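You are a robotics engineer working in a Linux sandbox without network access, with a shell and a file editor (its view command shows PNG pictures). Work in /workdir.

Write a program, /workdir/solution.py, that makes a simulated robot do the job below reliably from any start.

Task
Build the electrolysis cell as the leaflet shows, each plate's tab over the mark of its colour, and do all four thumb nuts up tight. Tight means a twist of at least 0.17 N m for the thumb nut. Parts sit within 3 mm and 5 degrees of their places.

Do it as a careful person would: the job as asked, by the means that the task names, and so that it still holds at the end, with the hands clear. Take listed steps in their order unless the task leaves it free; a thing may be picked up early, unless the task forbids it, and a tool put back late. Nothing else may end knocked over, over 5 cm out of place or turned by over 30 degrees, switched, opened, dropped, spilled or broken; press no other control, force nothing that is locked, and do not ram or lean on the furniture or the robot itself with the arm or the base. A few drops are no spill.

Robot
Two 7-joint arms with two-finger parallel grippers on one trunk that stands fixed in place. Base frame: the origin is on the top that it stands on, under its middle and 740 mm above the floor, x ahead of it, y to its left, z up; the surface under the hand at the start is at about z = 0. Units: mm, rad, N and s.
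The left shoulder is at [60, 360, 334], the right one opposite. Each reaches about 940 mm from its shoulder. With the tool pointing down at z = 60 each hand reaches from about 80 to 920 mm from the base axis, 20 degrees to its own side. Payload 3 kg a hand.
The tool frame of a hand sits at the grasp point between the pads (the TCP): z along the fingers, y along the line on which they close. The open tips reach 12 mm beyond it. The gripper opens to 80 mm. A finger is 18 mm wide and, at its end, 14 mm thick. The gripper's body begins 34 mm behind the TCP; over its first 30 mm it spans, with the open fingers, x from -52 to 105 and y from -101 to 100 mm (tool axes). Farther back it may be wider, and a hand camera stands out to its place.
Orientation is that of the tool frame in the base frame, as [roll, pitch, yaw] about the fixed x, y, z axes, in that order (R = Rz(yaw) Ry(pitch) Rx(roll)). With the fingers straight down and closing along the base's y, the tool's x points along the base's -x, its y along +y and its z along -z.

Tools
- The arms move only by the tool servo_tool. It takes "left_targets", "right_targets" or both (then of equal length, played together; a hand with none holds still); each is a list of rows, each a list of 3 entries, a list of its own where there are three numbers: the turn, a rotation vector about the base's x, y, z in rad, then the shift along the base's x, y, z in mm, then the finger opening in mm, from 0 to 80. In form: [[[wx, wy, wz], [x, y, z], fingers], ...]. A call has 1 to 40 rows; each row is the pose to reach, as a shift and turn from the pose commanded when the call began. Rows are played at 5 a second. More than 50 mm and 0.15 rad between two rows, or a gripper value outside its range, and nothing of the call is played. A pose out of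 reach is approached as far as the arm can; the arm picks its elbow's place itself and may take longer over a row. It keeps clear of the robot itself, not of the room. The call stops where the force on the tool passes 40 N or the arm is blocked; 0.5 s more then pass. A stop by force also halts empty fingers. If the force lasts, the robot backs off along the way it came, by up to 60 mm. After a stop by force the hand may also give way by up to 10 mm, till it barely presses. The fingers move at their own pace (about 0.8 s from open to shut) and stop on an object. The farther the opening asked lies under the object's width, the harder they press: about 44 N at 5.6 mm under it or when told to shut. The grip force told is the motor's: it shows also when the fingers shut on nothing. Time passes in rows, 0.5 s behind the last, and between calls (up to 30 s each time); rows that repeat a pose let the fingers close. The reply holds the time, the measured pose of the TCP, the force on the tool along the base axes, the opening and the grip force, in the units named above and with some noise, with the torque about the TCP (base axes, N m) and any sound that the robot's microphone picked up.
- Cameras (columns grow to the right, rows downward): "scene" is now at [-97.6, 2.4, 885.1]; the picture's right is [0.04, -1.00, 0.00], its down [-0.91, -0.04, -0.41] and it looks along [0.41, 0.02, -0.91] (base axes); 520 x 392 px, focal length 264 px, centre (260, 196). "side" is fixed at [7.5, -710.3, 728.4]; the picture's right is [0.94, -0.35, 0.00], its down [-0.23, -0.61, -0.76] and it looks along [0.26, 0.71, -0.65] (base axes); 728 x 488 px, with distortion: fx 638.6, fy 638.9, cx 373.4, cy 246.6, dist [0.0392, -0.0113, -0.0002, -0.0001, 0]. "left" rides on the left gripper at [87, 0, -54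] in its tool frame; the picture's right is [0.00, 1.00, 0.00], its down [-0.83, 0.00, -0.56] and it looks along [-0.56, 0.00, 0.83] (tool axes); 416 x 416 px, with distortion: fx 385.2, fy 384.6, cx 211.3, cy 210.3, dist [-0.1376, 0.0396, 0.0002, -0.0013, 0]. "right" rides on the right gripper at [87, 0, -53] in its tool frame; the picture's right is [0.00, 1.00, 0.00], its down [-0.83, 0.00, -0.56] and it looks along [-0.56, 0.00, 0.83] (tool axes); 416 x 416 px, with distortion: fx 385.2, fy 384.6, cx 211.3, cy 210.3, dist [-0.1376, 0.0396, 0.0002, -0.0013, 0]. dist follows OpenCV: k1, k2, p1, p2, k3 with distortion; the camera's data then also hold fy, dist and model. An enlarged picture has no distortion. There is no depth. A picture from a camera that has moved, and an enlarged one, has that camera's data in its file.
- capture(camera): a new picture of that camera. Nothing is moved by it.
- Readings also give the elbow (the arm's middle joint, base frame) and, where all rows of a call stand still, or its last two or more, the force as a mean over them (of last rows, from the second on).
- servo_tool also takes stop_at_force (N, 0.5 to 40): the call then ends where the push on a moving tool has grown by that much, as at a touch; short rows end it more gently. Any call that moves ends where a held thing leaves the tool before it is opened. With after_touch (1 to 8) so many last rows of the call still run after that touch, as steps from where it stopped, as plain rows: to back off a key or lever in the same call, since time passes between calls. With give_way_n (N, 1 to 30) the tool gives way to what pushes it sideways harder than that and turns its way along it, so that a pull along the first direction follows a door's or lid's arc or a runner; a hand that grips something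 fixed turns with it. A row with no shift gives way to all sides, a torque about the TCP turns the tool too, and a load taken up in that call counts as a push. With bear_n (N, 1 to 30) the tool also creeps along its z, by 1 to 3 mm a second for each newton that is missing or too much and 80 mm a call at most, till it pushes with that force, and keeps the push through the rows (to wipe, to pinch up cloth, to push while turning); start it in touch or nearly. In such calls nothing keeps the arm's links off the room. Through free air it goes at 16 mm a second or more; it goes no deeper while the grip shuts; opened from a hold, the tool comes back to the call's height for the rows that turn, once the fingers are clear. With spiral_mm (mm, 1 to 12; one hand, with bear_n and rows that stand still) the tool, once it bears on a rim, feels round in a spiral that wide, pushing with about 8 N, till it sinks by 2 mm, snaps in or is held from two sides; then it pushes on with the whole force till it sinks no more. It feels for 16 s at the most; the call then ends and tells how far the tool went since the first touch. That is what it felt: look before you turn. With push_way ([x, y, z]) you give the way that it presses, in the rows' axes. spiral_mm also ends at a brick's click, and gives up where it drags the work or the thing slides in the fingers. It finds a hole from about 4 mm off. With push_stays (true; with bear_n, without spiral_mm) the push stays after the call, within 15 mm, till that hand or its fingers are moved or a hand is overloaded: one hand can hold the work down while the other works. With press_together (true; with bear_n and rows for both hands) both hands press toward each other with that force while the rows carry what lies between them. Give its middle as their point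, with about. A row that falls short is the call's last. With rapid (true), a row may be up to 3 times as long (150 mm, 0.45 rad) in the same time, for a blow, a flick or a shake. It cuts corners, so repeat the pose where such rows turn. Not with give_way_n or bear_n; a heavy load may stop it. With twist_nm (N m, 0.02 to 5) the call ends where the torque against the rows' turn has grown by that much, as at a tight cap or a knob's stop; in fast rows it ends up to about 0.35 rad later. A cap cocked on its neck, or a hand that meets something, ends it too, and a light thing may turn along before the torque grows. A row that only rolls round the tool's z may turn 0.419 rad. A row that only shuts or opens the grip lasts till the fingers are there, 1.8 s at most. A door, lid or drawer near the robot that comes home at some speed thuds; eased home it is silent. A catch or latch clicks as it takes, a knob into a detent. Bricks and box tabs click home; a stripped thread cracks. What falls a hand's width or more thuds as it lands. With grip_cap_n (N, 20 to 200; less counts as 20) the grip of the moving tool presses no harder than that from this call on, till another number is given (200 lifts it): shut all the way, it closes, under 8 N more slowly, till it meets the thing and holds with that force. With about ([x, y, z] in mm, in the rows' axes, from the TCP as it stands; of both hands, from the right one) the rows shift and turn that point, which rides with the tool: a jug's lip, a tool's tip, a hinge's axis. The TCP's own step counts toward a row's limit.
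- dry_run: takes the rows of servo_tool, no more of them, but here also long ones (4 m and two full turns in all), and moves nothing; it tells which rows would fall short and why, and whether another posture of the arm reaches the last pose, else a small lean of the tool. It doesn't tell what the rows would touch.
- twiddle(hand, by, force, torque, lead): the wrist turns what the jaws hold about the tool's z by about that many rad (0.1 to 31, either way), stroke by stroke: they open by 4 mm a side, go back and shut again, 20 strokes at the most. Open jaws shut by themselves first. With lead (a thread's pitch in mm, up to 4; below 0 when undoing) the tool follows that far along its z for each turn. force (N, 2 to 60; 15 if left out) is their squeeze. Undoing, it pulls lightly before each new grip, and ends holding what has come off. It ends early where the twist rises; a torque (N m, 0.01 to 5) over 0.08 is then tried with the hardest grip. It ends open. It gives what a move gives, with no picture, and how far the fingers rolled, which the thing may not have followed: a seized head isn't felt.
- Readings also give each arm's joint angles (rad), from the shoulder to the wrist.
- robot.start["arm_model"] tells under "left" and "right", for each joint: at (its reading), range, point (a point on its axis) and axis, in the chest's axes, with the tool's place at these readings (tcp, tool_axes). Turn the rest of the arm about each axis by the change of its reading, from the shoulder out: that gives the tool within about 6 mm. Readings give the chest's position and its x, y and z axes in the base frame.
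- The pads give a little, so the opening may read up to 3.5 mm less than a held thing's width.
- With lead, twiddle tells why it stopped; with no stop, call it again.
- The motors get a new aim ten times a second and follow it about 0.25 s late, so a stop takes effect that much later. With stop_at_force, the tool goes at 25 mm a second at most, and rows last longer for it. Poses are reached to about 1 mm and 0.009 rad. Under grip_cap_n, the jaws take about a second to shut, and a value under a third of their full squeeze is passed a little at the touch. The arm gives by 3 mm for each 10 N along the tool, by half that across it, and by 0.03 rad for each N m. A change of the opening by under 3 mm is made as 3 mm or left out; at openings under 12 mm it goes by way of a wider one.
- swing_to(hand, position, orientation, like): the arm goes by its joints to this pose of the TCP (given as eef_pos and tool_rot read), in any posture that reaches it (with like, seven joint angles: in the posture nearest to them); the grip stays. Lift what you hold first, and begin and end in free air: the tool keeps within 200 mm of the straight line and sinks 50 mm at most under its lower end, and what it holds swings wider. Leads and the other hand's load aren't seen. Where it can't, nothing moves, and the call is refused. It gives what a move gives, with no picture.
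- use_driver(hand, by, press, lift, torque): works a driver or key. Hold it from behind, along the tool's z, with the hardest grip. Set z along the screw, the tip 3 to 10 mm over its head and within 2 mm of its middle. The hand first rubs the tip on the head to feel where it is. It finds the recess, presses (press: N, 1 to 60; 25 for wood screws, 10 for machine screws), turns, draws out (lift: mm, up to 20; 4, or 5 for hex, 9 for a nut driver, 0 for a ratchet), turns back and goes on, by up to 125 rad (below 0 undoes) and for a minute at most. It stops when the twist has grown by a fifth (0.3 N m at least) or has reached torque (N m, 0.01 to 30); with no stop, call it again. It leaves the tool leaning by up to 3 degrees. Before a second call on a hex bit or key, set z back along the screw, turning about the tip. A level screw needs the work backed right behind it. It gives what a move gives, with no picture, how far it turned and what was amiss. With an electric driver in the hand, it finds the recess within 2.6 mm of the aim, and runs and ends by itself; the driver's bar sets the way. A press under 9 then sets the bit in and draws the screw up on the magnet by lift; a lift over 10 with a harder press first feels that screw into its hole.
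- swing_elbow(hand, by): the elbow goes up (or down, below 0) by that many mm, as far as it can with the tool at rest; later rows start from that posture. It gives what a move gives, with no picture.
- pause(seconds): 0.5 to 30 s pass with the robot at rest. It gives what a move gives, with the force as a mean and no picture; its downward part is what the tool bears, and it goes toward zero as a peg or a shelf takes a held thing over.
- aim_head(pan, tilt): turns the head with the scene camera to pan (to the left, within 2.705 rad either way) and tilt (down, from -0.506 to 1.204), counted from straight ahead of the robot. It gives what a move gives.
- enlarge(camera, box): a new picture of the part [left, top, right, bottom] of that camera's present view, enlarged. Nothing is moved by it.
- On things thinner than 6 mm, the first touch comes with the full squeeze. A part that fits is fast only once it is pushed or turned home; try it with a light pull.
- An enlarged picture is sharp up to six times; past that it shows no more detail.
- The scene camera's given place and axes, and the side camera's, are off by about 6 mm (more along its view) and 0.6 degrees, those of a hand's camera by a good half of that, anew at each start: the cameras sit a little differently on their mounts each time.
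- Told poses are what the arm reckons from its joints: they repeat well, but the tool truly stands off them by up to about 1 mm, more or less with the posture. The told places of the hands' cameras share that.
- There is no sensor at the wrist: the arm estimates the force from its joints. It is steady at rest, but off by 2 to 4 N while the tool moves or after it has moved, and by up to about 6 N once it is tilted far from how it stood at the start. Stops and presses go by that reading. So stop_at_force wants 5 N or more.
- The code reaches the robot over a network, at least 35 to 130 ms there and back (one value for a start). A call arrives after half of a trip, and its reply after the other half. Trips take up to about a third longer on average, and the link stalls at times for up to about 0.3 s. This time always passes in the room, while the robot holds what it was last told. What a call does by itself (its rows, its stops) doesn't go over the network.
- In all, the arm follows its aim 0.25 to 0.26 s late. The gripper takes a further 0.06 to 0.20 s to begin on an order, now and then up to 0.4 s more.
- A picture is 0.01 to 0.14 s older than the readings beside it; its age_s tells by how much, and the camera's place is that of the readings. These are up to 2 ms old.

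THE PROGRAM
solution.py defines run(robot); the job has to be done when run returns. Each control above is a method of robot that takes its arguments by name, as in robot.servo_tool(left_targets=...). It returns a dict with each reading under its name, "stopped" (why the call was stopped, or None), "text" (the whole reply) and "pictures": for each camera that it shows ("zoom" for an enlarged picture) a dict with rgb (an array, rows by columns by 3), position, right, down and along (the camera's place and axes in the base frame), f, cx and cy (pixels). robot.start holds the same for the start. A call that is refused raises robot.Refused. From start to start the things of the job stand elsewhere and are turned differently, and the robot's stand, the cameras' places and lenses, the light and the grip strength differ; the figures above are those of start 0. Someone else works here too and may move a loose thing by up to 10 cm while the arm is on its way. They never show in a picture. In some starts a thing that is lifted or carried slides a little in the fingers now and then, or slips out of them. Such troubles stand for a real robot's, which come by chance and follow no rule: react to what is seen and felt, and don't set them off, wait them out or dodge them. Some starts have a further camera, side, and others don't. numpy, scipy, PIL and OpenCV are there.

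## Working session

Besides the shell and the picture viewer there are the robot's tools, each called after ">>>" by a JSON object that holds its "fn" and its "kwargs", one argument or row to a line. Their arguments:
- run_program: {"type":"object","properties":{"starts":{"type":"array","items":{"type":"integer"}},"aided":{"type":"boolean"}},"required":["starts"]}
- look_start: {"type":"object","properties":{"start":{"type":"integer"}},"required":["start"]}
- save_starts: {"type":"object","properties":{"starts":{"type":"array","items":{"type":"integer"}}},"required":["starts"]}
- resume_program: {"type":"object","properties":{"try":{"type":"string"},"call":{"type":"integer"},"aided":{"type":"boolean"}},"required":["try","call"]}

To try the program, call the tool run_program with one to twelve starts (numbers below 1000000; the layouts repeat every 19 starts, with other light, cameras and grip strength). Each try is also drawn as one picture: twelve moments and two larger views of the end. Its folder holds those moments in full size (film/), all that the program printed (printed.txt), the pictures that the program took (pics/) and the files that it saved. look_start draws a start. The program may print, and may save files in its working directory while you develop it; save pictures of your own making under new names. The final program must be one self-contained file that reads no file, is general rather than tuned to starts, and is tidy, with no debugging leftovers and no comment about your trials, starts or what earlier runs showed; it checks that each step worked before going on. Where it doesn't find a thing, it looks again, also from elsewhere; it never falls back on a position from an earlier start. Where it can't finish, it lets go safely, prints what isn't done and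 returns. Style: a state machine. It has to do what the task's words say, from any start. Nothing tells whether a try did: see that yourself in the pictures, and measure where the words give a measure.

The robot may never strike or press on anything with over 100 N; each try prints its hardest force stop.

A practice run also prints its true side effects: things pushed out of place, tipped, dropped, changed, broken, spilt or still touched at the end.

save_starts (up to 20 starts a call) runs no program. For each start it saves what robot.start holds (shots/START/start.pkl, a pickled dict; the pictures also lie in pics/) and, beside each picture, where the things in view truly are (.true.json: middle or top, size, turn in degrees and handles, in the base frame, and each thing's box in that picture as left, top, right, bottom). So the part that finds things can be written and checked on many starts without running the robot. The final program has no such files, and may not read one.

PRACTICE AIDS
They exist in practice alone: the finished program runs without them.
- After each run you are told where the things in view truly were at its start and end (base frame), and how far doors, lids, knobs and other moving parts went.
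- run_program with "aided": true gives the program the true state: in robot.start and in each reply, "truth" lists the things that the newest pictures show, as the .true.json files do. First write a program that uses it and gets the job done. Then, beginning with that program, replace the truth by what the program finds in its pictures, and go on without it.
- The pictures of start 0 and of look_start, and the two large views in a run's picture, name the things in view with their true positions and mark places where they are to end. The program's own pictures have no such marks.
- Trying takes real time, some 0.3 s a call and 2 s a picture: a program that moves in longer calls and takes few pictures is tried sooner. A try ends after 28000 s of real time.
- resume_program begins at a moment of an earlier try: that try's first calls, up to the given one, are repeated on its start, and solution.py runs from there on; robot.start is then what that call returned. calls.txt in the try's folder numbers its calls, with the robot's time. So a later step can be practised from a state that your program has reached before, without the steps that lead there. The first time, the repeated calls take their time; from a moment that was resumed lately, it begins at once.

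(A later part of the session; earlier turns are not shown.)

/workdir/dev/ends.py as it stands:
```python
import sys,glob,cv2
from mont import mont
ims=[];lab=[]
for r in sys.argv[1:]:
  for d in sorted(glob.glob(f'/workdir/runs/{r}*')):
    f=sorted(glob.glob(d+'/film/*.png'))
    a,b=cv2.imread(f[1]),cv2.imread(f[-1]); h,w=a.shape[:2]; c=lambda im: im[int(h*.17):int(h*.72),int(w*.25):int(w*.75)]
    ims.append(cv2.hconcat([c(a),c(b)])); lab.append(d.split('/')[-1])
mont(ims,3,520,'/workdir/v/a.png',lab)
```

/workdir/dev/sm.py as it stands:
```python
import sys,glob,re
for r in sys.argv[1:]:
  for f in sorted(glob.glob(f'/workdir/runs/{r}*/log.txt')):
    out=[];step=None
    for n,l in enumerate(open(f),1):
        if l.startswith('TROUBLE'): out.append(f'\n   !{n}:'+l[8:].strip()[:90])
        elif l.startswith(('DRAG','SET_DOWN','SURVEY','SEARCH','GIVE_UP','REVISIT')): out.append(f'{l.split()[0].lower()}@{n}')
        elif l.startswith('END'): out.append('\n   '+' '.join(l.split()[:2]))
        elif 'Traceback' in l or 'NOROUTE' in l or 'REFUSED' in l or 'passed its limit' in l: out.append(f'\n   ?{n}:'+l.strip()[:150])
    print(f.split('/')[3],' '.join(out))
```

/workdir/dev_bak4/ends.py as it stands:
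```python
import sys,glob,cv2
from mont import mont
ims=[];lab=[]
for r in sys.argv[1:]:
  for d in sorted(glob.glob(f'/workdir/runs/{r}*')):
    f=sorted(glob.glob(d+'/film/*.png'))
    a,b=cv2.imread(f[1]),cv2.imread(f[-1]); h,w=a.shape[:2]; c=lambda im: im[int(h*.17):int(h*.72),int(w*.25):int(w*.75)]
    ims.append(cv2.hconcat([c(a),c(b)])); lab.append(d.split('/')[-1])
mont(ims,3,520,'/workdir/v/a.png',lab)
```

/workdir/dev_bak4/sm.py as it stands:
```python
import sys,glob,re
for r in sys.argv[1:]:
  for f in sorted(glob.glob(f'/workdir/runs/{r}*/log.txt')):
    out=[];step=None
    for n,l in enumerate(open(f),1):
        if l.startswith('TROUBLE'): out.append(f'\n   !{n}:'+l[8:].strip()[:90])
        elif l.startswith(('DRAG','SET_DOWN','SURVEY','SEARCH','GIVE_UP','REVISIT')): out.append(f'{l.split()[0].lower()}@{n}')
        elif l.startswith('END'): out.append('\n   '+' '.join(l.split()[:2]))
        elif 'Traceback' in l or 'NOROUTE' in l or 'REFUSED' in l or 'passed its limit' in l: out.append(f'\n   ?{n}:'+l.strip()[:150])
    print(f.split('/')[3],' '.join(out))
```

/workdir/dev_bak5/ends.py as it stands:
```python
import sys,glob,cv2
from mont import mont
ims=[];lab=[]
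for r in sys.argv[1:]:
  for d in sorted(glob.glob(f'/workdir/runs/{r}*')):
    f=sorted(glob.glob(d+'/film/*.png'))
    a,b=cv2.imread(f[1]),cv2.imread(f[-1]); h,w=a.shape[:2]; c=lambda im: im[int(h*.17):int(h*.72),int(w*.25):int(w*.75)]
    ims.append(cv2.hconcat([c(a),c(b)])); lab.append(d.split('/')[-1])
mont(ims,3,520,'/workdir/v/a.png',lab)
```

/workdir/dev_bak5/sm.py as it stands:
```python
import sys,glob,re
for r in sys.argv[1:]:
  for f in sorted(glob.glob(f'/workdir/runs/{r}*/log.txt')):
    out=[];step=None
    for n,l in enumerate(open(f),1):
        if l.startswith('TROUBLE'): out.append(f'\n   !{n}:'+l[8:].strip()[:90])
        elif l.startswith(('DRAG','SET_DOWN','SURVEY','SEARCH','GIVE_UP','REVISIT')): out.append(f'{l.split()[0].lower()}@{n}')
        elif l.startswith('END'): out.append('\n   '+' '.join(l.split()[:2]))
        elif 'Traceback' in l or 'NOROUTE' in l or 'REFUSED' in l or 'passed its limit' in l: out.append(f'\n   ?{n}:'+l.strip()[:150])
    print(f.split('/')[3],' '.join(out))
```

>>> {"fn": "run_program", "kwargs": {
  "starts": [75,57,61,65,66,67],
  "aided": true
}}

```text
start 75: the program ran to its end; ended at 1777 s after 1244 calls; force stops 0; side effects: none; picture: runs/033_start75/film.png
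truly, at the start (base frame, mm): cell base middle [166.0, 77.0, 40.0], turned -105.0 degrees; cell gasket middle [214.0, 453.0, 20.0], turned -90.0 degrees; anode plate middle [311.0, 314.0, 20.0], turned -110.0 degrees; membrane frame middle [298.0, 443.0, 20.0], turned -85.0 degrees; cathode plate middle [207.0, 309.0, 20.0], turned -94.0 degrees; cell gasket middle [403.0, 324.0, 14.0], turned -91.0 degrees; top cell block middle [200.0, -163.0, 9.0], turned 127.0 degrees; clamp bar middle [340.0, -95.0, 18.0], turned -89.0 degrees; clamp bar middle [356.0, -154.0, 18.0], turned -96.0 degrees; thumb nut middle [427.0, 63.0, 8.0], turned -38.0 degrees; thumb nut middle [280.0, 69.0, 8.0], turned 165.0 degrees; thumb nut middle [298.0, -6.0, 8.0], turned -131.0 degrees; leaflet middle [579.0, 100.0, 133.0], turned -90.0 degrees
truly, at the end (base frame, mm): cell base middle [166.0, 75.0, 40.0], turned -105.0 degrees; cell gasket middle [166.0, 76.0, 31.0], turned 74.0 degrees; anode plate middle [169.0, 87.0, 34.0], turned -105.0 degrees; membrane frame middle [166.0, 76.0, 38.0], turned 75.0 degrees; cathode plate middle [164.0, 64.0, 41.0], turned -105.0 degrees; cell gasket middle [166.0, 76.0, 44.0], turned -105.0 degrees; top cell block middle [166.0, 76.0, 54.0], turned 75.0 degrees; clamp bar middle [159.0, 51.0, 67.0], turned -105.0 degrees; clamp bar middle [173.0, 101.0, 67.0], turned -105.0 degrees; thumb nut middle [135.0, 111.0, 79.0], turned 34.0 degrees; thumb nut middle [121.0, 61.0, 79.0], turned 160.0 degrees; thumb nut middle [212.0, 90.0, 79.0], turned 59.0 degrees; thumb nut middle [198.0, 40.0, 79.0], turned -70.0 degrees
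The cell is built and its four nuts are tight.

start 57: the program ran to its end; ended at 1494 s after 1213 calls; force stops 1, the hardest at 40 N; side effects: none; picture: runs/033_start57/film.png
truly, at the start (base frame, mm): cell base middle [238.0, 20.0, 40.0], turned 27.0 degrees; cell gasket middle [261.0, 337.0, 20.0], turned -95.0 degrees; anode plate middle [373.0, 211.0, 20.0], turned -86.0 degrees; membrane frame middle [345.0, 342.0, 20.0], turned -100.0 degrees; cathode plate middle [274.0, 203.0, 20.0], turned -99.0 degrees; cell gasket middle [460.0, 220.0, 14.0], turned -97.0 degrees; top cell block middle [141.0, -165.0, 9.0], turned 157.0 degrees; clamp bar middle [423.0, -237.0, 17.0], turned -85.0 degrees; clamp bar middle [388.0, -292.0, 18.0], turned -89.0 degrees; thumb nut middle [289.0, -126.0, 8.0], turned -18.0 degrees; thumb nut middle [592.0, -280.0, 8.0], turned 4.0 degrees; thumb nut middle [468.0, -192.0, 12.0], turned 135.0 degrees; thumb nut middle [414.0, -330.0, 12.0], turned 168.0 degrees; leaflet middle [634.0, -1.0, 133.0], turned -89.0 degrees
truly, at the end (base frame, mm): cell base middle [238.0, 18.0, 40.0], turned 26.0 degrees; cell gasket middle [238.0, 18.0, 31.0], turned -154.0 degrees; anode plate middle [228.0, 13.0, 34.0], turned 27.0 degrees; membrane frame middle [237.0, 18.0, 37.0], turned -153.0 degrees; cathode plate middle [249.0, 24.0, 41.0], turned 26.0 degrees; cell gasket middle [238.0, 19.0, 44.0], turned -154.0 degrees; top cell block middle [238.0, 19.0, 54.0], turned -153.0 degrees; clamp bar middle [215.0, 7.0, 67.0], turned -154.0 degrees; clamp bar middle [261.0, 30.0, 67.0], turned -154.0 degrees; thumb nut middle [243.0, 66.0, 79.0], turned -144.0 degrees; thumb nut middle [197.0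, 42.0, 79.0], turned 22.0 degrees; thumb nut middle [279.0, -6.0, 79.0], turned 142.0 degrees; thumb nut middle [232.0, -29.0, 79.0], turned -106.0 degrees
The cell is built and its four nuts are tight.

start 61: the program ran to its end; ended at 1689 s after 1385 calls; force stops 0; side effects: none; picture: runs/033_start61/film.png
truly, at the start (base frame, mm): cell base middle [301.0, 121.0, 40.0], turned 138.0 degrees; cell gasket middle [293.0, 455.0, 16.0], turned -87.0 degrees; anode plate middle [370.0, 308.0, 20.0], turned -94.0 degrees; membrane frame middle [441.0, 456.0, 6.0], turned -90.0 degrees; cathode plate middle [286.0, 302.0, 19.0], turned -92.0 degrees; cell gasket middle [451.0, 294.0, 20.0], turned -90.0 degrees; top cell block middle [469.0, 141.0, 9.0], turned -78.0 degrees; clamp bar middle [434.0, -140.0, 15.0], turned -91.0 degrees; clamp bar middle [412.0, -185.0, 18.0], turned -88.0 degrees; thumb nut middle [182.0, -226.0, 8.0], turned 40.0 degrees; thumb nut middle [122.0, -71.0, 8.0], turned 172.0 degrees; thumb nut middle [236.0, -3.0, 8.0], turned 1.0 degrees; thumb nut middle [422.0, -75.0, 12.0], turned 29.0 degrees; leaflet middle [632.0, 36.0, 133.0], turned -90.0 degrees
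truly, at the end (base frame, mm): cell base middle [301.0, 122.0, 40.0], turned 138.0 degrees; cell gasket middle [301.0, 122.0, 44.0], turned -41.0 degrees; anode plate middle [310.0, 113.0, 34.0], turned 138.0 degrees; membrane frame middle [301.0, 122.0, 37.0], turned -41.0 degrees; cathode plate middle [292.0, 129.0, 41.0], turned 139.0 degrees; cell gasket middle [301.0, 122.0, 31.0], turned -42.0 degrees; top cell block middle [301.0, 122.0, 54.0], turned -41.0 degrees; clamp bar middle [281.0, 140.0, 67.0], turned -42.0 degrees; clamp bar middle [320.0, 104.0, 67.0], turned -41.0 degrees; thumb nut middle [294.0, 74.0, 78.0], turned 125.0 degrees; thumb nut middle [308.0, 169.0, 78.0], turned -155.0 degrees; thumb nut middle [347.0, 134.0, 79.0], turned -35.0 degrees; thumb nut middle [255.0, 109.0, 78.0], turned -121.0 degrees
The cell is built and its four nuts are tight.

start 65: the program ran to its end; ended at 2643 s after 1718 calls; force stops 0; side effects: none; picture: runs/033_start65/film.png
truly, at the start (base frame, mm): cell base middle [194.0, -54.0, 40.0], turned 101.0 degrees; cell gasket middle [278.0, 352.0, 20.0], turned -95.0 degrees; anode plate middle [360.0, 207.0, 20.0], turned -90.0 degrees; membrane frame middle [383.0, 336.0, 19.0], turned -110.0 degrees; cathode plate middle [277.0, 220.0, 20.0], turned -82.0 degrees; cell gasket middle [452.0, 214.0, 18.0], turned -76.0 degrees; top cell block middle [380.0, -37.0, 9.0], turned 73.0 degrees; clamp bar middle [417.0, -175.0, 8.0], turned -105.0 degrees; clamp bar middle [413.0, -310.0, 18.0], turned -68.0 degrees; thumb nut middle [587.0, -329.0, 8.0], turned -136.0 degrees; thumb nut middle [268.0, -350.0, 8.0], turned -109.0 degrees; thumb nut middle [193.0, -292.0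, 8.0], turned 55.0 degrees; thumb nut middle [259.0, -204.0, 8.0], turned -140.0 degrees; leaflet middle [625.0, 76.0, 133.0], turned -91.0 degrees
truly, at the end (base frame, mm): cell base middle [194.0, -54.0, 40.0], turned 102.0 degrees; cell gasket middle [194.0, -54.0, 44.0], turned -78.0 degrees; anode plate middle [196.0, -65.0, 34.0], turned 102.0 degrees; membrane frame middle [194.0, -54.0, 38.0], turned -78.0 degrees; cathode plate middle [192.0, -42.0, 41.0], turned 102.0 degrees; cell gasket middle [194.0, -53.0, 31.0], turned -78.0 degrees; top cell block middle [194.0, -55.0, 55.0], turned 102.0 degrees; clamp bar middle [188.0, -29.0, 68.0], turned -78.0 degrees; clamp bar middle [200.0, -79.0, 70.0], turned 103.0 degrees; thumb nut middle [149.0, -37.0, 79.0], turned -149.0 degrees; thumb nut middle [129.0, -311.0, 11.0], turned 163.0 degrees; thumb nut middle [228.0, -20.0, 79.0], turned 140.0 degrees; thumb nut middle [238.0, -71.0, 79.0], turned 126.0 degrees
Not done: thumb nut not on; thumb nuts not all tight

start 66: the program ran to its end; ended at 1444 s after 1135 calls; force stops 2, the hardest at 40 N; side effects: none; picture: runs/033_start66/film.png
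truly, at the start (base frame, mm): cell base middle [159.0, 124.0, 40.0], turned -175.0 degrees; cell gasket middle [261.0, 452.0, 20.0], turned -94.0 degrees; anode plate middle [368.0, 321.0, 20.0], turned -95.0 degrees; membrane frame middle [438.0, 457.0, 6.0], turned -89.0 degrees; cathode plate middle [279.0, 305.0, 20.0], turned -93.0 degrees; cell gasket middle [455.0, 295.0, 20.0], turned -90.0 degrees; top cell block middle [125.0, -162.0, 9.0], turned -31.0 degrees; clamp bar middle [405.0, -97.0, 18.0], turned -100.0 degrees; clamp bar middle [407.0, -201.0, 18.0], turned -97.0 degrees; thumb nut middle [254.0, -89.0, 8.0], turned -172.0 degrees; thumb nut middle [448.0, 127.0, 8.0], turned 137.0 degrees; thumb nut middle [533.0, -223.0, 8.0], turned 172.0 degrees; thumb nut middle [464.0, -149.0, 12.0], turned -2.0 degrees; leaflet middle [606.0, 138.0, 133.0], turned -88.0 degrees
truly, at the end (base frame, mm): cell base middle [159.0, 123.0, 40.0], turned -174.0 degrees; cell gasket middle [159.0, 123.0, 44.0], turned -174.0 degrees; anode plate middle [171.0, 124.0, 34.0], turned -174.0 degrees; membrane frame middle [159.0, 123.0, 38.0], turned -174.0 degrees; cathode plate middle [147.0, 122.0, 41.0], turned -174.0 degrees; cell gasket middle [159.0, 123.0, 31.0], turned 6.0 degrees; top cell block middle [160.0, 123.0, 55.0], turned -174.0 degrees; clamp bar middle [184.0, 126.0, 68.0], turned 5.0 degrees; clamp bar middle [134.0, 120.0, 68.0], turned 5.0 degrees; thumb nut middle [181.0, 165.0, 79.0], turned -12.0 degrees; thumb nut middle [189.0, 86.0, 79.0], turned -49.0 degrees; thumb nut middle [130.0, 160.0, 79.0], turned 123.0 degrees; thumb nut middle [137.0, 81.0, 79.0], turned 137.0 degrees
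The cell is built and its four nuts are tight.

start 67: the program ran to its end; ended at 1340 s after 1103 calls; force stops 0; side effects: none; picture: runs/033_start67/film.png
truly, at the start (base frame, mm): cell base middle [200.0, 37.0, 40.0], turned 8.0 degrees; cell gasket middle [267.0, 345.0, 20.0], turned -98.0 degrees; anode plate middle [366.0, 207.0, 20.0], turned -74.0 degrees; membrane frame middle [366.0, 343.0, 20.0], turned -99.0 degrees; cathode plate middle [265.0, 193.0, 20.0], turned -90.0 degrees; cell gasket middle [468.0, 192.0, 20.0], turned -88.0 degrees; top cell block middle [161.0, -217.0, 9.0], turned -27.0 degrees; clamp bar middle [399.0, -193.0, 18.0], turned -85.0 degrees; clamp bar middle [432.0, -237.0, 15.0], turned -93.0 degrees; thumb nut middle [468.0, -27.0, 8.0], turned 45.0 degrees; thumb nut middle [356.0, -384.0, 8.0], turned 20.0 degrees; thumb nut middle [320.0, 29.0, 8.0], turned 148.0 degrees; thumb nut middle [411.0, 2.0, 8.0], turned -5.0 degrees; leaflet middle [629.0, 0.0, 133.0], turned -90.0 degrees
truly, at the end (base frame, mm): cell base middle [199.0, 37.0, 40.0], turned 8.0 degrees; cell gasket middle [199.0, 37.0, 44.0], turned -172.0 degrees; anode plate middle [187.0, 35.0, 34.0], turned 8.0 degrees; membrane frame middle [199.0, 37.0, 38.0], turned -172.0 degrees; cathode plate middle [211.0, 39.0, 41.0], turned 8.0 degrees; cell gasket middle [200.0, 37.0, 31.0], turned 8.0 degrees; top cell block middle [200.0, 37.0, 55.0], turned 7.0 degrees; clamp bar middle [174.0, 34.0, 68.0], turned -173.0 degrees; clamp bar middle [225.0, 41.0, 68.0], turned -172.0 degrees; thumb nut middle [230.0, 1.0, 79.0], turned -145.0 degrees; thumb nut middle [168.0, 73.0, 79.0], turned -54.0 degrees; thumb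 nut middle [179.0, -6.0, 79.0], turned -103.0 degrees; thumb nut middle [220.0, 80.0, 79.0], turned 8.0 degrees
The cell is built and its four nuts are tight.
```

```bash
cd /workdir/dev; python3 sm.py 033; python3 ends.py 033
```

```text
033_start57 
   ?127:#78 115.6 servo r {'bear_n': 12.0, 'spiral_mm': 4, 'push_way': [0, 0, -1]} [267.7  33.9  42.5] y-64 t1 w 26.4 g 21.4 F [1.1, 1.0, 1.9] Mz -0.1 stopped 
   !241:choose there is no way to take the cathode plate as it seems to lie search@244 set_down@328 
   END 1494.0
033_start61 drag@257 drag@282 
   !731:thread the thread has not taken the thumb nut 
   !745:approach the thumb nut is not where it was search@749 
   !763:approach the right hand fell short 
   ?802:#449 swing_to REFUSED swing_to was refused: it found no way there; nothing moved 
   !852:thread the thread has not taken the thumb nut 
   !856:recover the part slipped out of the fingers revisit@859 
   !866:check the thumb nut does not lie on its seat 
   END 1688.7
033_start65 
   ?264:#166 swing_to REFUSED swing_to was refused: it found no way there; nothing moved 
   ?266:#168 swing_to REFUSED swing_to was refused: it found no way there; nothing moved 
   !423:grip the part slipped out of the fingers search@430 
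   !740:grip the part slipped out of the fingers search@745 set_down@787 survey@892 search@900 search@918 search@935 search@943 search@953 search@961 search@969 search@979 search@987 search@997 search@1005 search@1007 search@1015 search@1025 search@1027 search@1035 search@1044 search@1052 search@1060 search@1068 search@1070 search@1079 search@1081 search@1083 search@1091 search@1101 search@1111 search@1122 search@1133 search@1135 search@1143 search@1153 survey@1164 search@1172 search@1190 search@1206 search@1214 search@1222 search@1232 search@1240 search@1248 search@1256 search@1266 search@1274 search@1276 search@1286 search@1294 search@1296 search@1304 search@1314 search@1323 search@1330 search@1338 search@1340 search@1350 search@1352 search@1354 search@1362 search@1372 search@1381 search@1392 search@1402 search@1404 search@1412 search@1422 survey@1433 search@1441 search@1459 search@1476 search@1486 search@1496 search@1504 search@1514 search@1523 search@1531 search@1541 search@1550 search@1552 search@1560 search@1570 search@1572 search@1580 search@1589 search@1597 search@1604 search@1615 search@1617 search@1628 search@1630 search@1632 search@1643 search@1653 search@1663 search@1674 search@1684 search@1686 search@1694 search@1704 survey@1715 search@1723 search@1741 search@1761 search@1769 search@1778 search@1787 search@1795 search@1805 search@1814 search@1824 search@1834 search@1836 search@1843 search@1852 search@1854 search@1864 search@1873 search@1881 search@1888 search@1896 search@1898 search@1907 search@1909 search@1911 search@1919 search@1928 search@1939 search@1949 search@1960 search@1962 search@1970 search@1979 survey@1990 search@1998 search@2016 search@2033 search@2041 search@2051 search@2062 search@2070 search@2078 search@2089 search@2099 search@2107 search@2109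 search@2117 search@2127 search@2129 search@2137 search@2147 search@2158 search@2166 search@2174 search@2176 search@2185 search@2187 search@2189 search@2198 search@2208 search@2218 search@2228 
   ?2231:#1073 swing_to REFUSED swing_to was refused: it found no way there; nothing moved search@2240 search@2242 search@2250 search@2260 survey@2271 search@2279 search@2297 search@2314 search@2322 search@2330 search@2338 search@2348 search@2356 search@2366 search@2374 search@2382 search@2384 search@2392 search@2402 search@2404 search@2412 search@2421 search@2429 search@2436 search@2444 search@2446 search@2456 search@2458 search@2460 search@2468 search@2478 search@2488 search@2499 search@2509 search@2511 search@2519 search@2529 survey@2540 give_up@2546 
   END 2642.5
033_start66 
   ?184:#110 160.5 swing l  [566.8 325.8 234.6] y98 t10 w 80.1 g 0.1 F [-1.5, -1.3, 1.5] Mz -0.17 stopped (left hand): the force on the tool passed its limit  
   !185:approach the left arm was stopped on its way: stopped (left hand): the force on the tool p set_down@282 
   !400:choose there is no way to take the top block as it seems to lie search@403 
   !424:approach the top block is not where it was search@430 
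   !448:approach the top block is not where it was search@452 survey@460 
   ?589:#365 522.5 servo r {'grip_cap_n': 30} [405.8 -96.7  26.9] y170 t0 w 15.2 g 32.5 F [1.1, 2.1, 1.8] Mz 0.0 stopped in row 1 (right hand): the force on t 
   END 1444.0
033_start67 
   !362:approach the left hand fell short drag@377 
   END 1340.2
033_start75 
   ?102:#65 swing_to REFUSED swing_to was refused: it found no way there; nothing moved 
   ?103:#66 swing_to REFUSED swing_to was refused: it found no way there; nothing moved 
   ?104:#67 swing_to REFUSED swing_to was refused: it found no way there; nothing moved 
   ?106:#69 swing_to REFUSED swing_to was refused: it found no way there; nothing moved 
   ?107:#70 swing_to REFUSED swing_to was refused: it found no way there; nothing moved 
   !108:carry the left arm finds no way 
   !266:choose there is no way to take the cathode plate as it seems to lie search@269 
   !286:choose there is no way to take the cathode plate as it seems to lie search@289 
   !302:choose there is no way to take the cathode plate as it seems to lie search@305 
   !318:choose there is no way to take the cathode plate as it seems to lie search@321 
   !328:choose there is no way to take the cathode plate as it seems to lie search@331 drag@367 set_down@404 set_down@498 
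   END 1777.0
```

View /workdir/v/a.png

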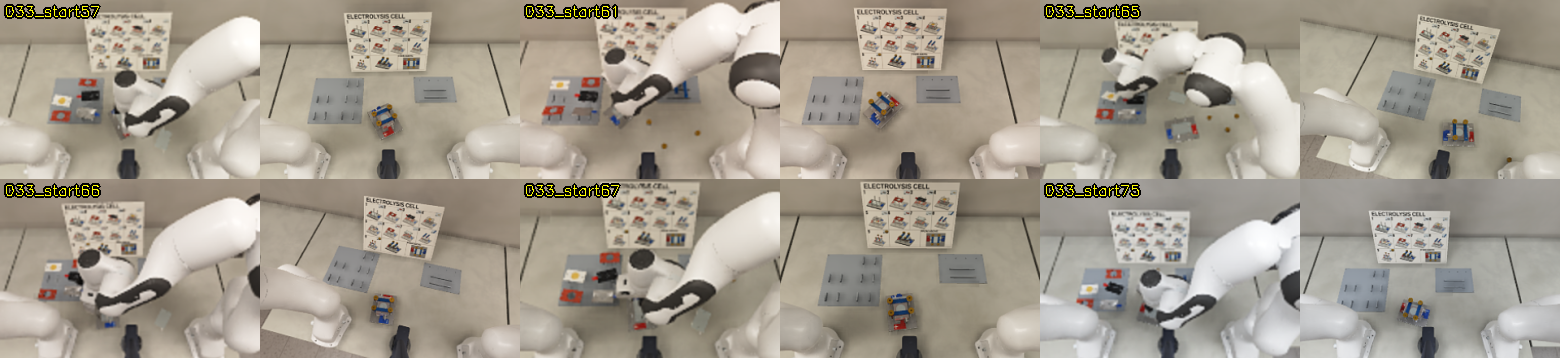

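```bash
cd /workdir/runs; sed -n 725,800p 033_start65/log.txt | cut -c1-230
```

```text
  #414 577.9 servo l  [ 267.9 -349.5  124.6] y0 t0 w 32.6 g 0.0 F [-0.1, -0.2, 0.1] Mz 0.1  
  #415 581.1 servo l {'stop_at_force': 12.0} [ 268.9 -349.7   59.2] y0 t0 w 32.6 g 0.1 F [-0.1, 0.2, 0.7] Mz 0.1  
  look 73 l
    locate thumb nut (268.7 -349.9 7.9 y-0 t1) 0.74  err[ 0.7  0.1 -0.1] tt0
   plan left (268.4 -349.9 14.5 y0 t180) c-0.4 w24.0 o34   part (268.4 -349.9 7.5 y0 t0) held None cpu2
GRIP thumb nut 10
  #418 584.2 servo l  [ 267.8 -350.2   49.9] y0 t0 w 32.6 g 0.0 F [0.9, 0.5, 0.1] Mz 0.15  
  #419 585.6 servo l {'stop_at_force': 8.0} [ 268.  -350.3   31.1] y0 t0 w 32.6 g 0.1 F [-0.8, 0.3, 0.6] Mz 0.09  
  #420 586.4 servo l  [ 269.1 -350.3   31. ] y0 t0 w 32.6 g 0.0 F [-1.0, 0.4, 0.6] Mz 0.1  
  #421 587.1 servo l  [ 268.6 -349.9   30.7] y0 t0 w 32.6 g 0.0 F [-0.3, 0.2, -0.3] Mz 0.16  
  #422 588.7 servo l {'stop_at_force': 5.0} [ 268.1 -350.    14. ] y0 t0 w 32.6 g 0.0 F [0.7, 0.1, 0.4] Mz 0.24  
  #423 589.9 servo l {'grip_cap_n': 30} [ 268.3 -350.1   14.2] y0 t0 w 23.0 g 27.8 F [0.8, 0.0, 0.7] Mz 0.24  
  #424 591.1 servo l  [ 268.  -349.4   29.2] y0 t0 w 23.0 g 27.6 F [-0.6, 0.5, -1.7] Mz 0.07  
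  #425 592.3 servo l  [ 268.7 -349.9   59.4] y0 t0 w 23.0 g 27.1 F [0.7, -0.9, -1.6] Mz 0.09  
  #426 593.7 servo l  [ 268.6 -349.8  124.5] y0 t0 w 5.0 g 0.0 F [1.0, -0.9, -1.5] Mz 0.15 stopped in row 3 (left hand): the held thing left the tool; the comman 
TROUBLE grip the part slipped out of the fingers
RECOVER thumb nut 10
  #427 594.9 servo l  [ 268.9 -349.7  124.6] y0 t0 w 31.9 g 0.1 F [0.4, -0.2, -0.2] Mz 0.21  
CHOOSE thumb nut 10
   plan left (268.4 -349.9 14.5 y0 t180) c-0.4 w24.0 o34   part None held None cpu0
SEARCH thumb nut 10
  #428 596.2 swing l  [ 289.2 -349.6  170.4] y0 t0 w 31.9 g 0.1 F [-0.4, -0.1, -1.0] Mz 0.0  
  look 74 l
    search thumb nut (194.2 -292.4 8.9 y0 t0) 0.74  err[ 1.2 -0.4  0.9] tt0
    search thumb nut (120.5 -480.2 10.2 y-30 t48) 0.01  err[  -8.5 -169.2   -0.8] tt90
    search thumb nut (131.2 -410.9 19.9 y-120 t48) 0.01  err[  2.2 -99.9   8.9] tt90
CHOOSE thumb nut 10
   plan left (195.3 -290.7 16.1 y30 t153) c11.4 w24.0 o34   part (192.9 -292.1 7.5 y0 t0) held None cpu1
APPROACH thumb nut 10
  #431 601.2 servo l  [ 195.7 -290.8  126.6] y30 t27 w 31.9 g 0.1 F [1.8, -0.4, -2.3] Mz 0.31  
  look 75 l
    locate thumb nut (193.2 -292.1 7.9 y-0 t1) 0.76  err[ 0.2 -0.1 -0.1] tt0
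  #434 604.9 servo l  [ 196.  -290.7  126.1] y30 t27 w 34.7 g 0.1 F [1.5, 0.2, -2.2] Mz 0.37  
  #435 608.1 servo l {'stop_at_force': 12.0} [ 195.6 -291.1   60.8] y30 t27 w 34.7 g 0.1 F [1.7, 0.1, -1.7] Mz 0.28  
  look 76 l
    locate thumb nut (193.6 -291.6 8.0 y-0 t1) 0.65  err[ 0.6  0.4 -0. ] tt0
   plan left (195.4 -290.6 16.1 y30 t153) c9.7 w24.0 o34   part (192.9 -292.0 7.5 y0 t0) held None cpu3
GRIP thumb nut 10
  #438 611.5 servo l  [ 195.6 -290.7   51.2] y30 t27 w 34.7 g 0.0 F [1.5, 0.9, -1.4] Mz 0.21  
  #439 612.9 servo l {'stop_at_force': 8.0} [ 195.5 -290.8   32.1] y30 t27 w 34.7 g 0.0 F [2.0, -1.1, -1.6] Mz 0.3  
  #440 614.4 servo l {'stop_at_force': 5.0} [ 195.7 -290.4   15.9] y30 t27 w 34.7 g 0.0 F [1.0, 0.3, -1.2] Mz 0.26  
  #441 616.3 servo l {'grip_cap_n': 30} [ 195.7 -290.2   16.4] y30 t27 w 23.0 g 25.0 F [0.2, -0.1, -1.5] Mz 0.22  
  #442 617.5 servo l  [ 195.6 -290.4   31.2] y30 t27 w 23.0 g 25.0 F [2.0, 1.1, -3.4] Mz 0.29  
  #443 618.6 servo l  [ 195.1 -290.2   60.6] y30 t27 w 23.0 g 24.9 F [1.3, 0.0, -2.9] Mz 0.12  
  #444 619.8 servo l  [ 195.3 -290.   126.1] y30 t27 w 23.0 g 25.0 F [1.4, -0.1, -2.9] Mz 0.4  
CARRY thumb nut 10
  look 77 l
    fit thumb nut (191.0 -293.3 116.5 y0 t4) 0.38  err[-1.  -1.3 -0.5] tt0
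    fit thumb nut (193.1 -291.3 116.6 y30 t9) 0.17  err[ 1.1  0.7 -0.4] tt0
    fit thumb nut (190.5 -293.6 115.9 y30 t9) 0.22  err[-1.5 -1.6 -1.1] tt0
    fit thumb nut (189.9 -294.0 115.8 y30 t8) 0.26  err[-2.1 -2.  -1.2] tt0
    fit thumb nut (190.8 -292.5 116.5 y30 t4) 0.41  err[-1.2 -0.5 -0.5] tt0
    fit thumb nut (191.1 -293.3 116.5 y30 t4) 0.42  err[-0.9 -1.3 -0.5] tt0
    fit thumb nut (190.8 -293.4 116.4 y30 t4) 0.42  err[-1.2 -1.4 -0.6] tt0
    fit thumb nut (193.2 -291.2 116.3 y30 t13) 0.19  err[ 1.2  0.8 -0.7] tt0
    fit thumb nut (190.7 -293.4 115.9 y30 t15) 0.26  err[-1.3 -1.4 -1.1] tt0
    fit thumb nut (190.0 -293.9 115.6 y30 t14) 0.25  err[-2.  -1.9 -1.4] tt0
    fit thumb nut (192.6 -292.1 117.2 y30 t1) 0.35  err[ 0.6 -0.1  0.2] tt0
    fit thumb nut (190.3 -293.6 116.6 y30 t2) 0.31  err[-1.7 -1.6 -0.4] tt0
    fit thumb nut (189.3 -294.3 116.3 y30 t2) 0.35  err[-2.7 -2.3 -0.7] tt0
    fit thumb nut (190.7 -293.4 116.4 y30 t4) 0.42  err[-1.3 -1.4 -0.6] tt0
   plan left (195.4 -290.6 16.1 y30 t153) c9.7 w24.0 o34   part (192.9 -292.0 7.5 y0 t0) held (-0.6 0.6 10.9 y-0 t149) cpu0
SET_DOWN thumb nut 10
  #447 624.2 servo l  [ 299.9 -209.7  128. ] y0 t26 w 23.0 g 25.1 F [-0.3, -0.4, -0.9] Mz 0.18  
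  #448 625.5 servo l  [ 299.8 -209.4   62.1] y0 t26 w 23.0 g 24.9 F [1.0, 0.7, -1.2] Mz 0.21  
  #449 627.4 servo l {'stop_at_force': 8.0} [ 300.7 -209.1   29.5] y0 t26 w 23.0 g 25.1 F [0.6, -0.2, -1.1] Mz 0.23  
  #450 629.3 servo l {'stop_at_force': 5.0} [ 300.8 -209.7   16.4] y0 t26 w 23.0 g 24.7 F [1.0, -0.5, -0.1] Mz 0.17 stopped in row 5 (left hand): the force on the tool changed by as much 
  #451 630.2 servo l  [ 299.9 -209.4   16.3] y0 t26 w 32.0 g 0.0 F [0.8, -0.7, -1.5] Mz 0.1  
  #452 631.6 servo l  [ 300.4 -209.7   61.3] y0 t26 w 32.0 g 0.0 F [-0.1, -1.1, -2.6] Mz 0.08  
  #453 632.8 servo l  [ 300.1 -208.7  127.2] y0 t26 w 32.0 g 0.0 F [-0.1, -0.8, -1.2] Mz 0.06  
  look 78 l
    locate thumb nut (298.2 -209.3 7.7 y0 t1) 0.75  err[ 0.2 -0.3 -0.3] tt0
    best_fit bar tray (420.3 -249.8 -0.2 y-0 t0) 0.81 
CHOOSE thumb nut 10
   plan left (298.0 -209.3 14.5 y0 t180) c1.0 w24.0 o34   part (298.0 -209.3 7.5 y0 t0) held None cpu2
APPROACH thumb nut 10
```

```bash
cd /workdir/runs; sed -n 170,192p 033_start66/log.txt | cut -c1-260; echo; sed -n 575,595p 033_start66/log.txt | cut -c1-260; grep -n "^ *110\b" 033_start66/calls.txt | cut -c1-400; sed -n 108,113p 033_start66/calls.txt | cut -c1-400
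```

```text
  #102 146.4 servo r {'stop_at_force': 12.0} [150.4 122.8  48.4] y-175 t0 w 55.2 g 18.0 F [-1.3, 0.5, -0.4] Mz 0.14  
  #103 147.4 servo r  [150.4 122.9  48.4] y-174 t0 w 64.2 g 0.1 F [-0.7, 0.3, -0.3] Mz 0.1  
  #104 148.5 servo r  [150.2 123.   73.4] y-174 t0 w 64.2 g 0.1 F [0.6, -0.6, 0.8] Mz -0.02  
  #105 149.7 servo r  [150.6 122.8 138.5] y-174 t0 w 64.2 g 0.0 F [-1.1, -0.9, 0.4] Mz -0.07  
CHECK anode plate 1
  look 21 r
    best_fit cell base (158.7 123.9 0.1 y-174 t0) 0.74  err[-0.3 -0.1  0.1] tt0
    fit cell base (158.7 123.9 0.2 y-174 t0) 0.74  err[-0.3 -0.1  0.2] tt0
    best_fit anode plate (158.0 123.4 33.9 y6 t1) 0.73  err[-0.1  0.7 -1.1] tt0
CHOOSE membrane frame 2
   plan left (439.2 459.0 19.1 y92 t160) c5.7 w56.0 o66 floor  part (439.2 461.2 6.0 y-88 t0) held None cpu2
APPROACH membrane frame 2
  #108 154.2 swing r  [241.1 123.5 199.3] y-174 t0 w 64.2 g 0.0 F [-1.3, -0.5, -0.2] Mz -0.14  
  #109 157.5 swing r  [ 432.1 -245.1  821.9] y-112 t34 w 64.2 g 0.1 F [-0.5, -0.5, 0.7] Mz -0.05  
  #110 160.5 swing l  [566.8 325.8 234.6] y98 t10 w 80.1 g 0.1 F [-1.5, -1.3, 1.5] Mz -0.17 stopped (left hand): the force on the tool passed its limit at 40 N (t 
TROUBLE approach the left arm was stopped on its way: stopped (left hand): the force on the tool passed its limit at 40 N (the readings are from after the stop); the commanded pose is now the measured one
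RECOVER membrane frame 2
CHOOSE membrane frame 2
   plan left (438.9 467.1 19.1 y-88 t160) c6.5 w56.0 o66 floor  part (439.2 461.2 6.0 y-88 t0) held None cpu2
APPROACH membrane frame 2
  #111 163.4 swing l  [567.7 235.  294.9] y98 t10 w 80.1 g 0.0 F [0.1, -0.8, 0.3] Mz -0.08  
  #112 167.7 swing l  [439.  467.1 129. ] y-88 t20 w 80.1 g 0.1 F [0.5, -1.4, -1.2] Mz -0.1  
  look 22 l

  #355 509.9 swing r  [431.6 -98.9 129. ] y170 t3 w 24.2 g 0.1 F [1.5, 0.5, 0.9] Mz 0.08  
  look 65 r
    locate clamp bar (405.8 -96.4 17.3 y-10 t1) 0.83  err[ 0.8  0.6 -0.7] tt0
    best_fit bar tray (420.3 -148.9 -0.3 y0 t0) 0.65 
  #358 513.1 servo r  [431.3 -98.6 128.8] y170 t3 w 27.1 g 0.1 F [1.5, 0.5, 0.8] Mz 0.07  
  #359 516.1 servo r {'stop_at_force': 12.0} [413.6 -98.   70.9] y171 t0 w 27.1 g 0.0 F [-0.1, 2.0, -0.6] Mz -0.08  
  look 66 r
    locate clamp bar (406.1 -96.6 16.5 y-10 t1) 0.82  err[ 1.1  0.4 -1.5] tt0
    best_fit bar tray (420.1 -149.2 -0.4 y0 t0) 0.65 
   plan right (405.4 -96.5 26.5 y170 t180) c-1.0 w16.0 o26   part (405.4 -96.5 17.5 y-10 t0) held None cpu2
GRIP clamp bar 7
  #362 518.9 servo r  [404.8 -96.2  61. ] y170 t0 w 27.1 g 0.0 F [0.3, 1.6, 1.0] Mz 0.04  
  #363 520.2 servo r {'stop_at_force': 8.0} [405.  -96.7  42.4] y170 t0 w 27.1 g 0.1 F [1.1, 1.7, 3.0] Mz 0.04  
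  #364 521.6 servo r {'stop_at_force': 5.0} [405.8 -96.7  26.6] y170 t0 w 27.1 g 0.0 F [1.6, 1.2, 4.0] Mz -0.02  
  #365 522.5 servo r {'grip_cap_n': 30} [405.8 -96.7  26.9] y170 t0 w 15.2 g 32.5 F [1.1, 2.1, 1.8] Mz 0.0 stopped in row 1 (right hand): the force on the tool passed its limit  
  #366 523.7 servo r  [405.6 -96.6  41.4] y170 t0 w 15.2 g 32.2 F [1.1, 0.1, 0.3] Mz 0.0  
  #367 524.9 servo r  [405.6 -96.7  71.8] y170 t0 w 15.2 g 32.1 F [1.7, 1.5, -0.8] Mz -0.11  
  #368 526.0 servo r  [405.1 -96.9 137. ] y170 t0 w 15.2 g 32.0 F [0.2, 0.1, -0.5] Mz -0.23  
CARRY clamp bar 7
  look 67 r
    best_fit clamp bar (406.3 -97.3 125.2 y-10 t1) 0.70  err[ 1.3 -0.3 -1.8] tt1
110:110 160.5 s swing_to
108 154.2 s swing_to
109 157.5 s swing_to
110 160.5 s swing_to
111 163.4 s swing_to
112 167.7 s swing_to
113 168.8 s pause
```

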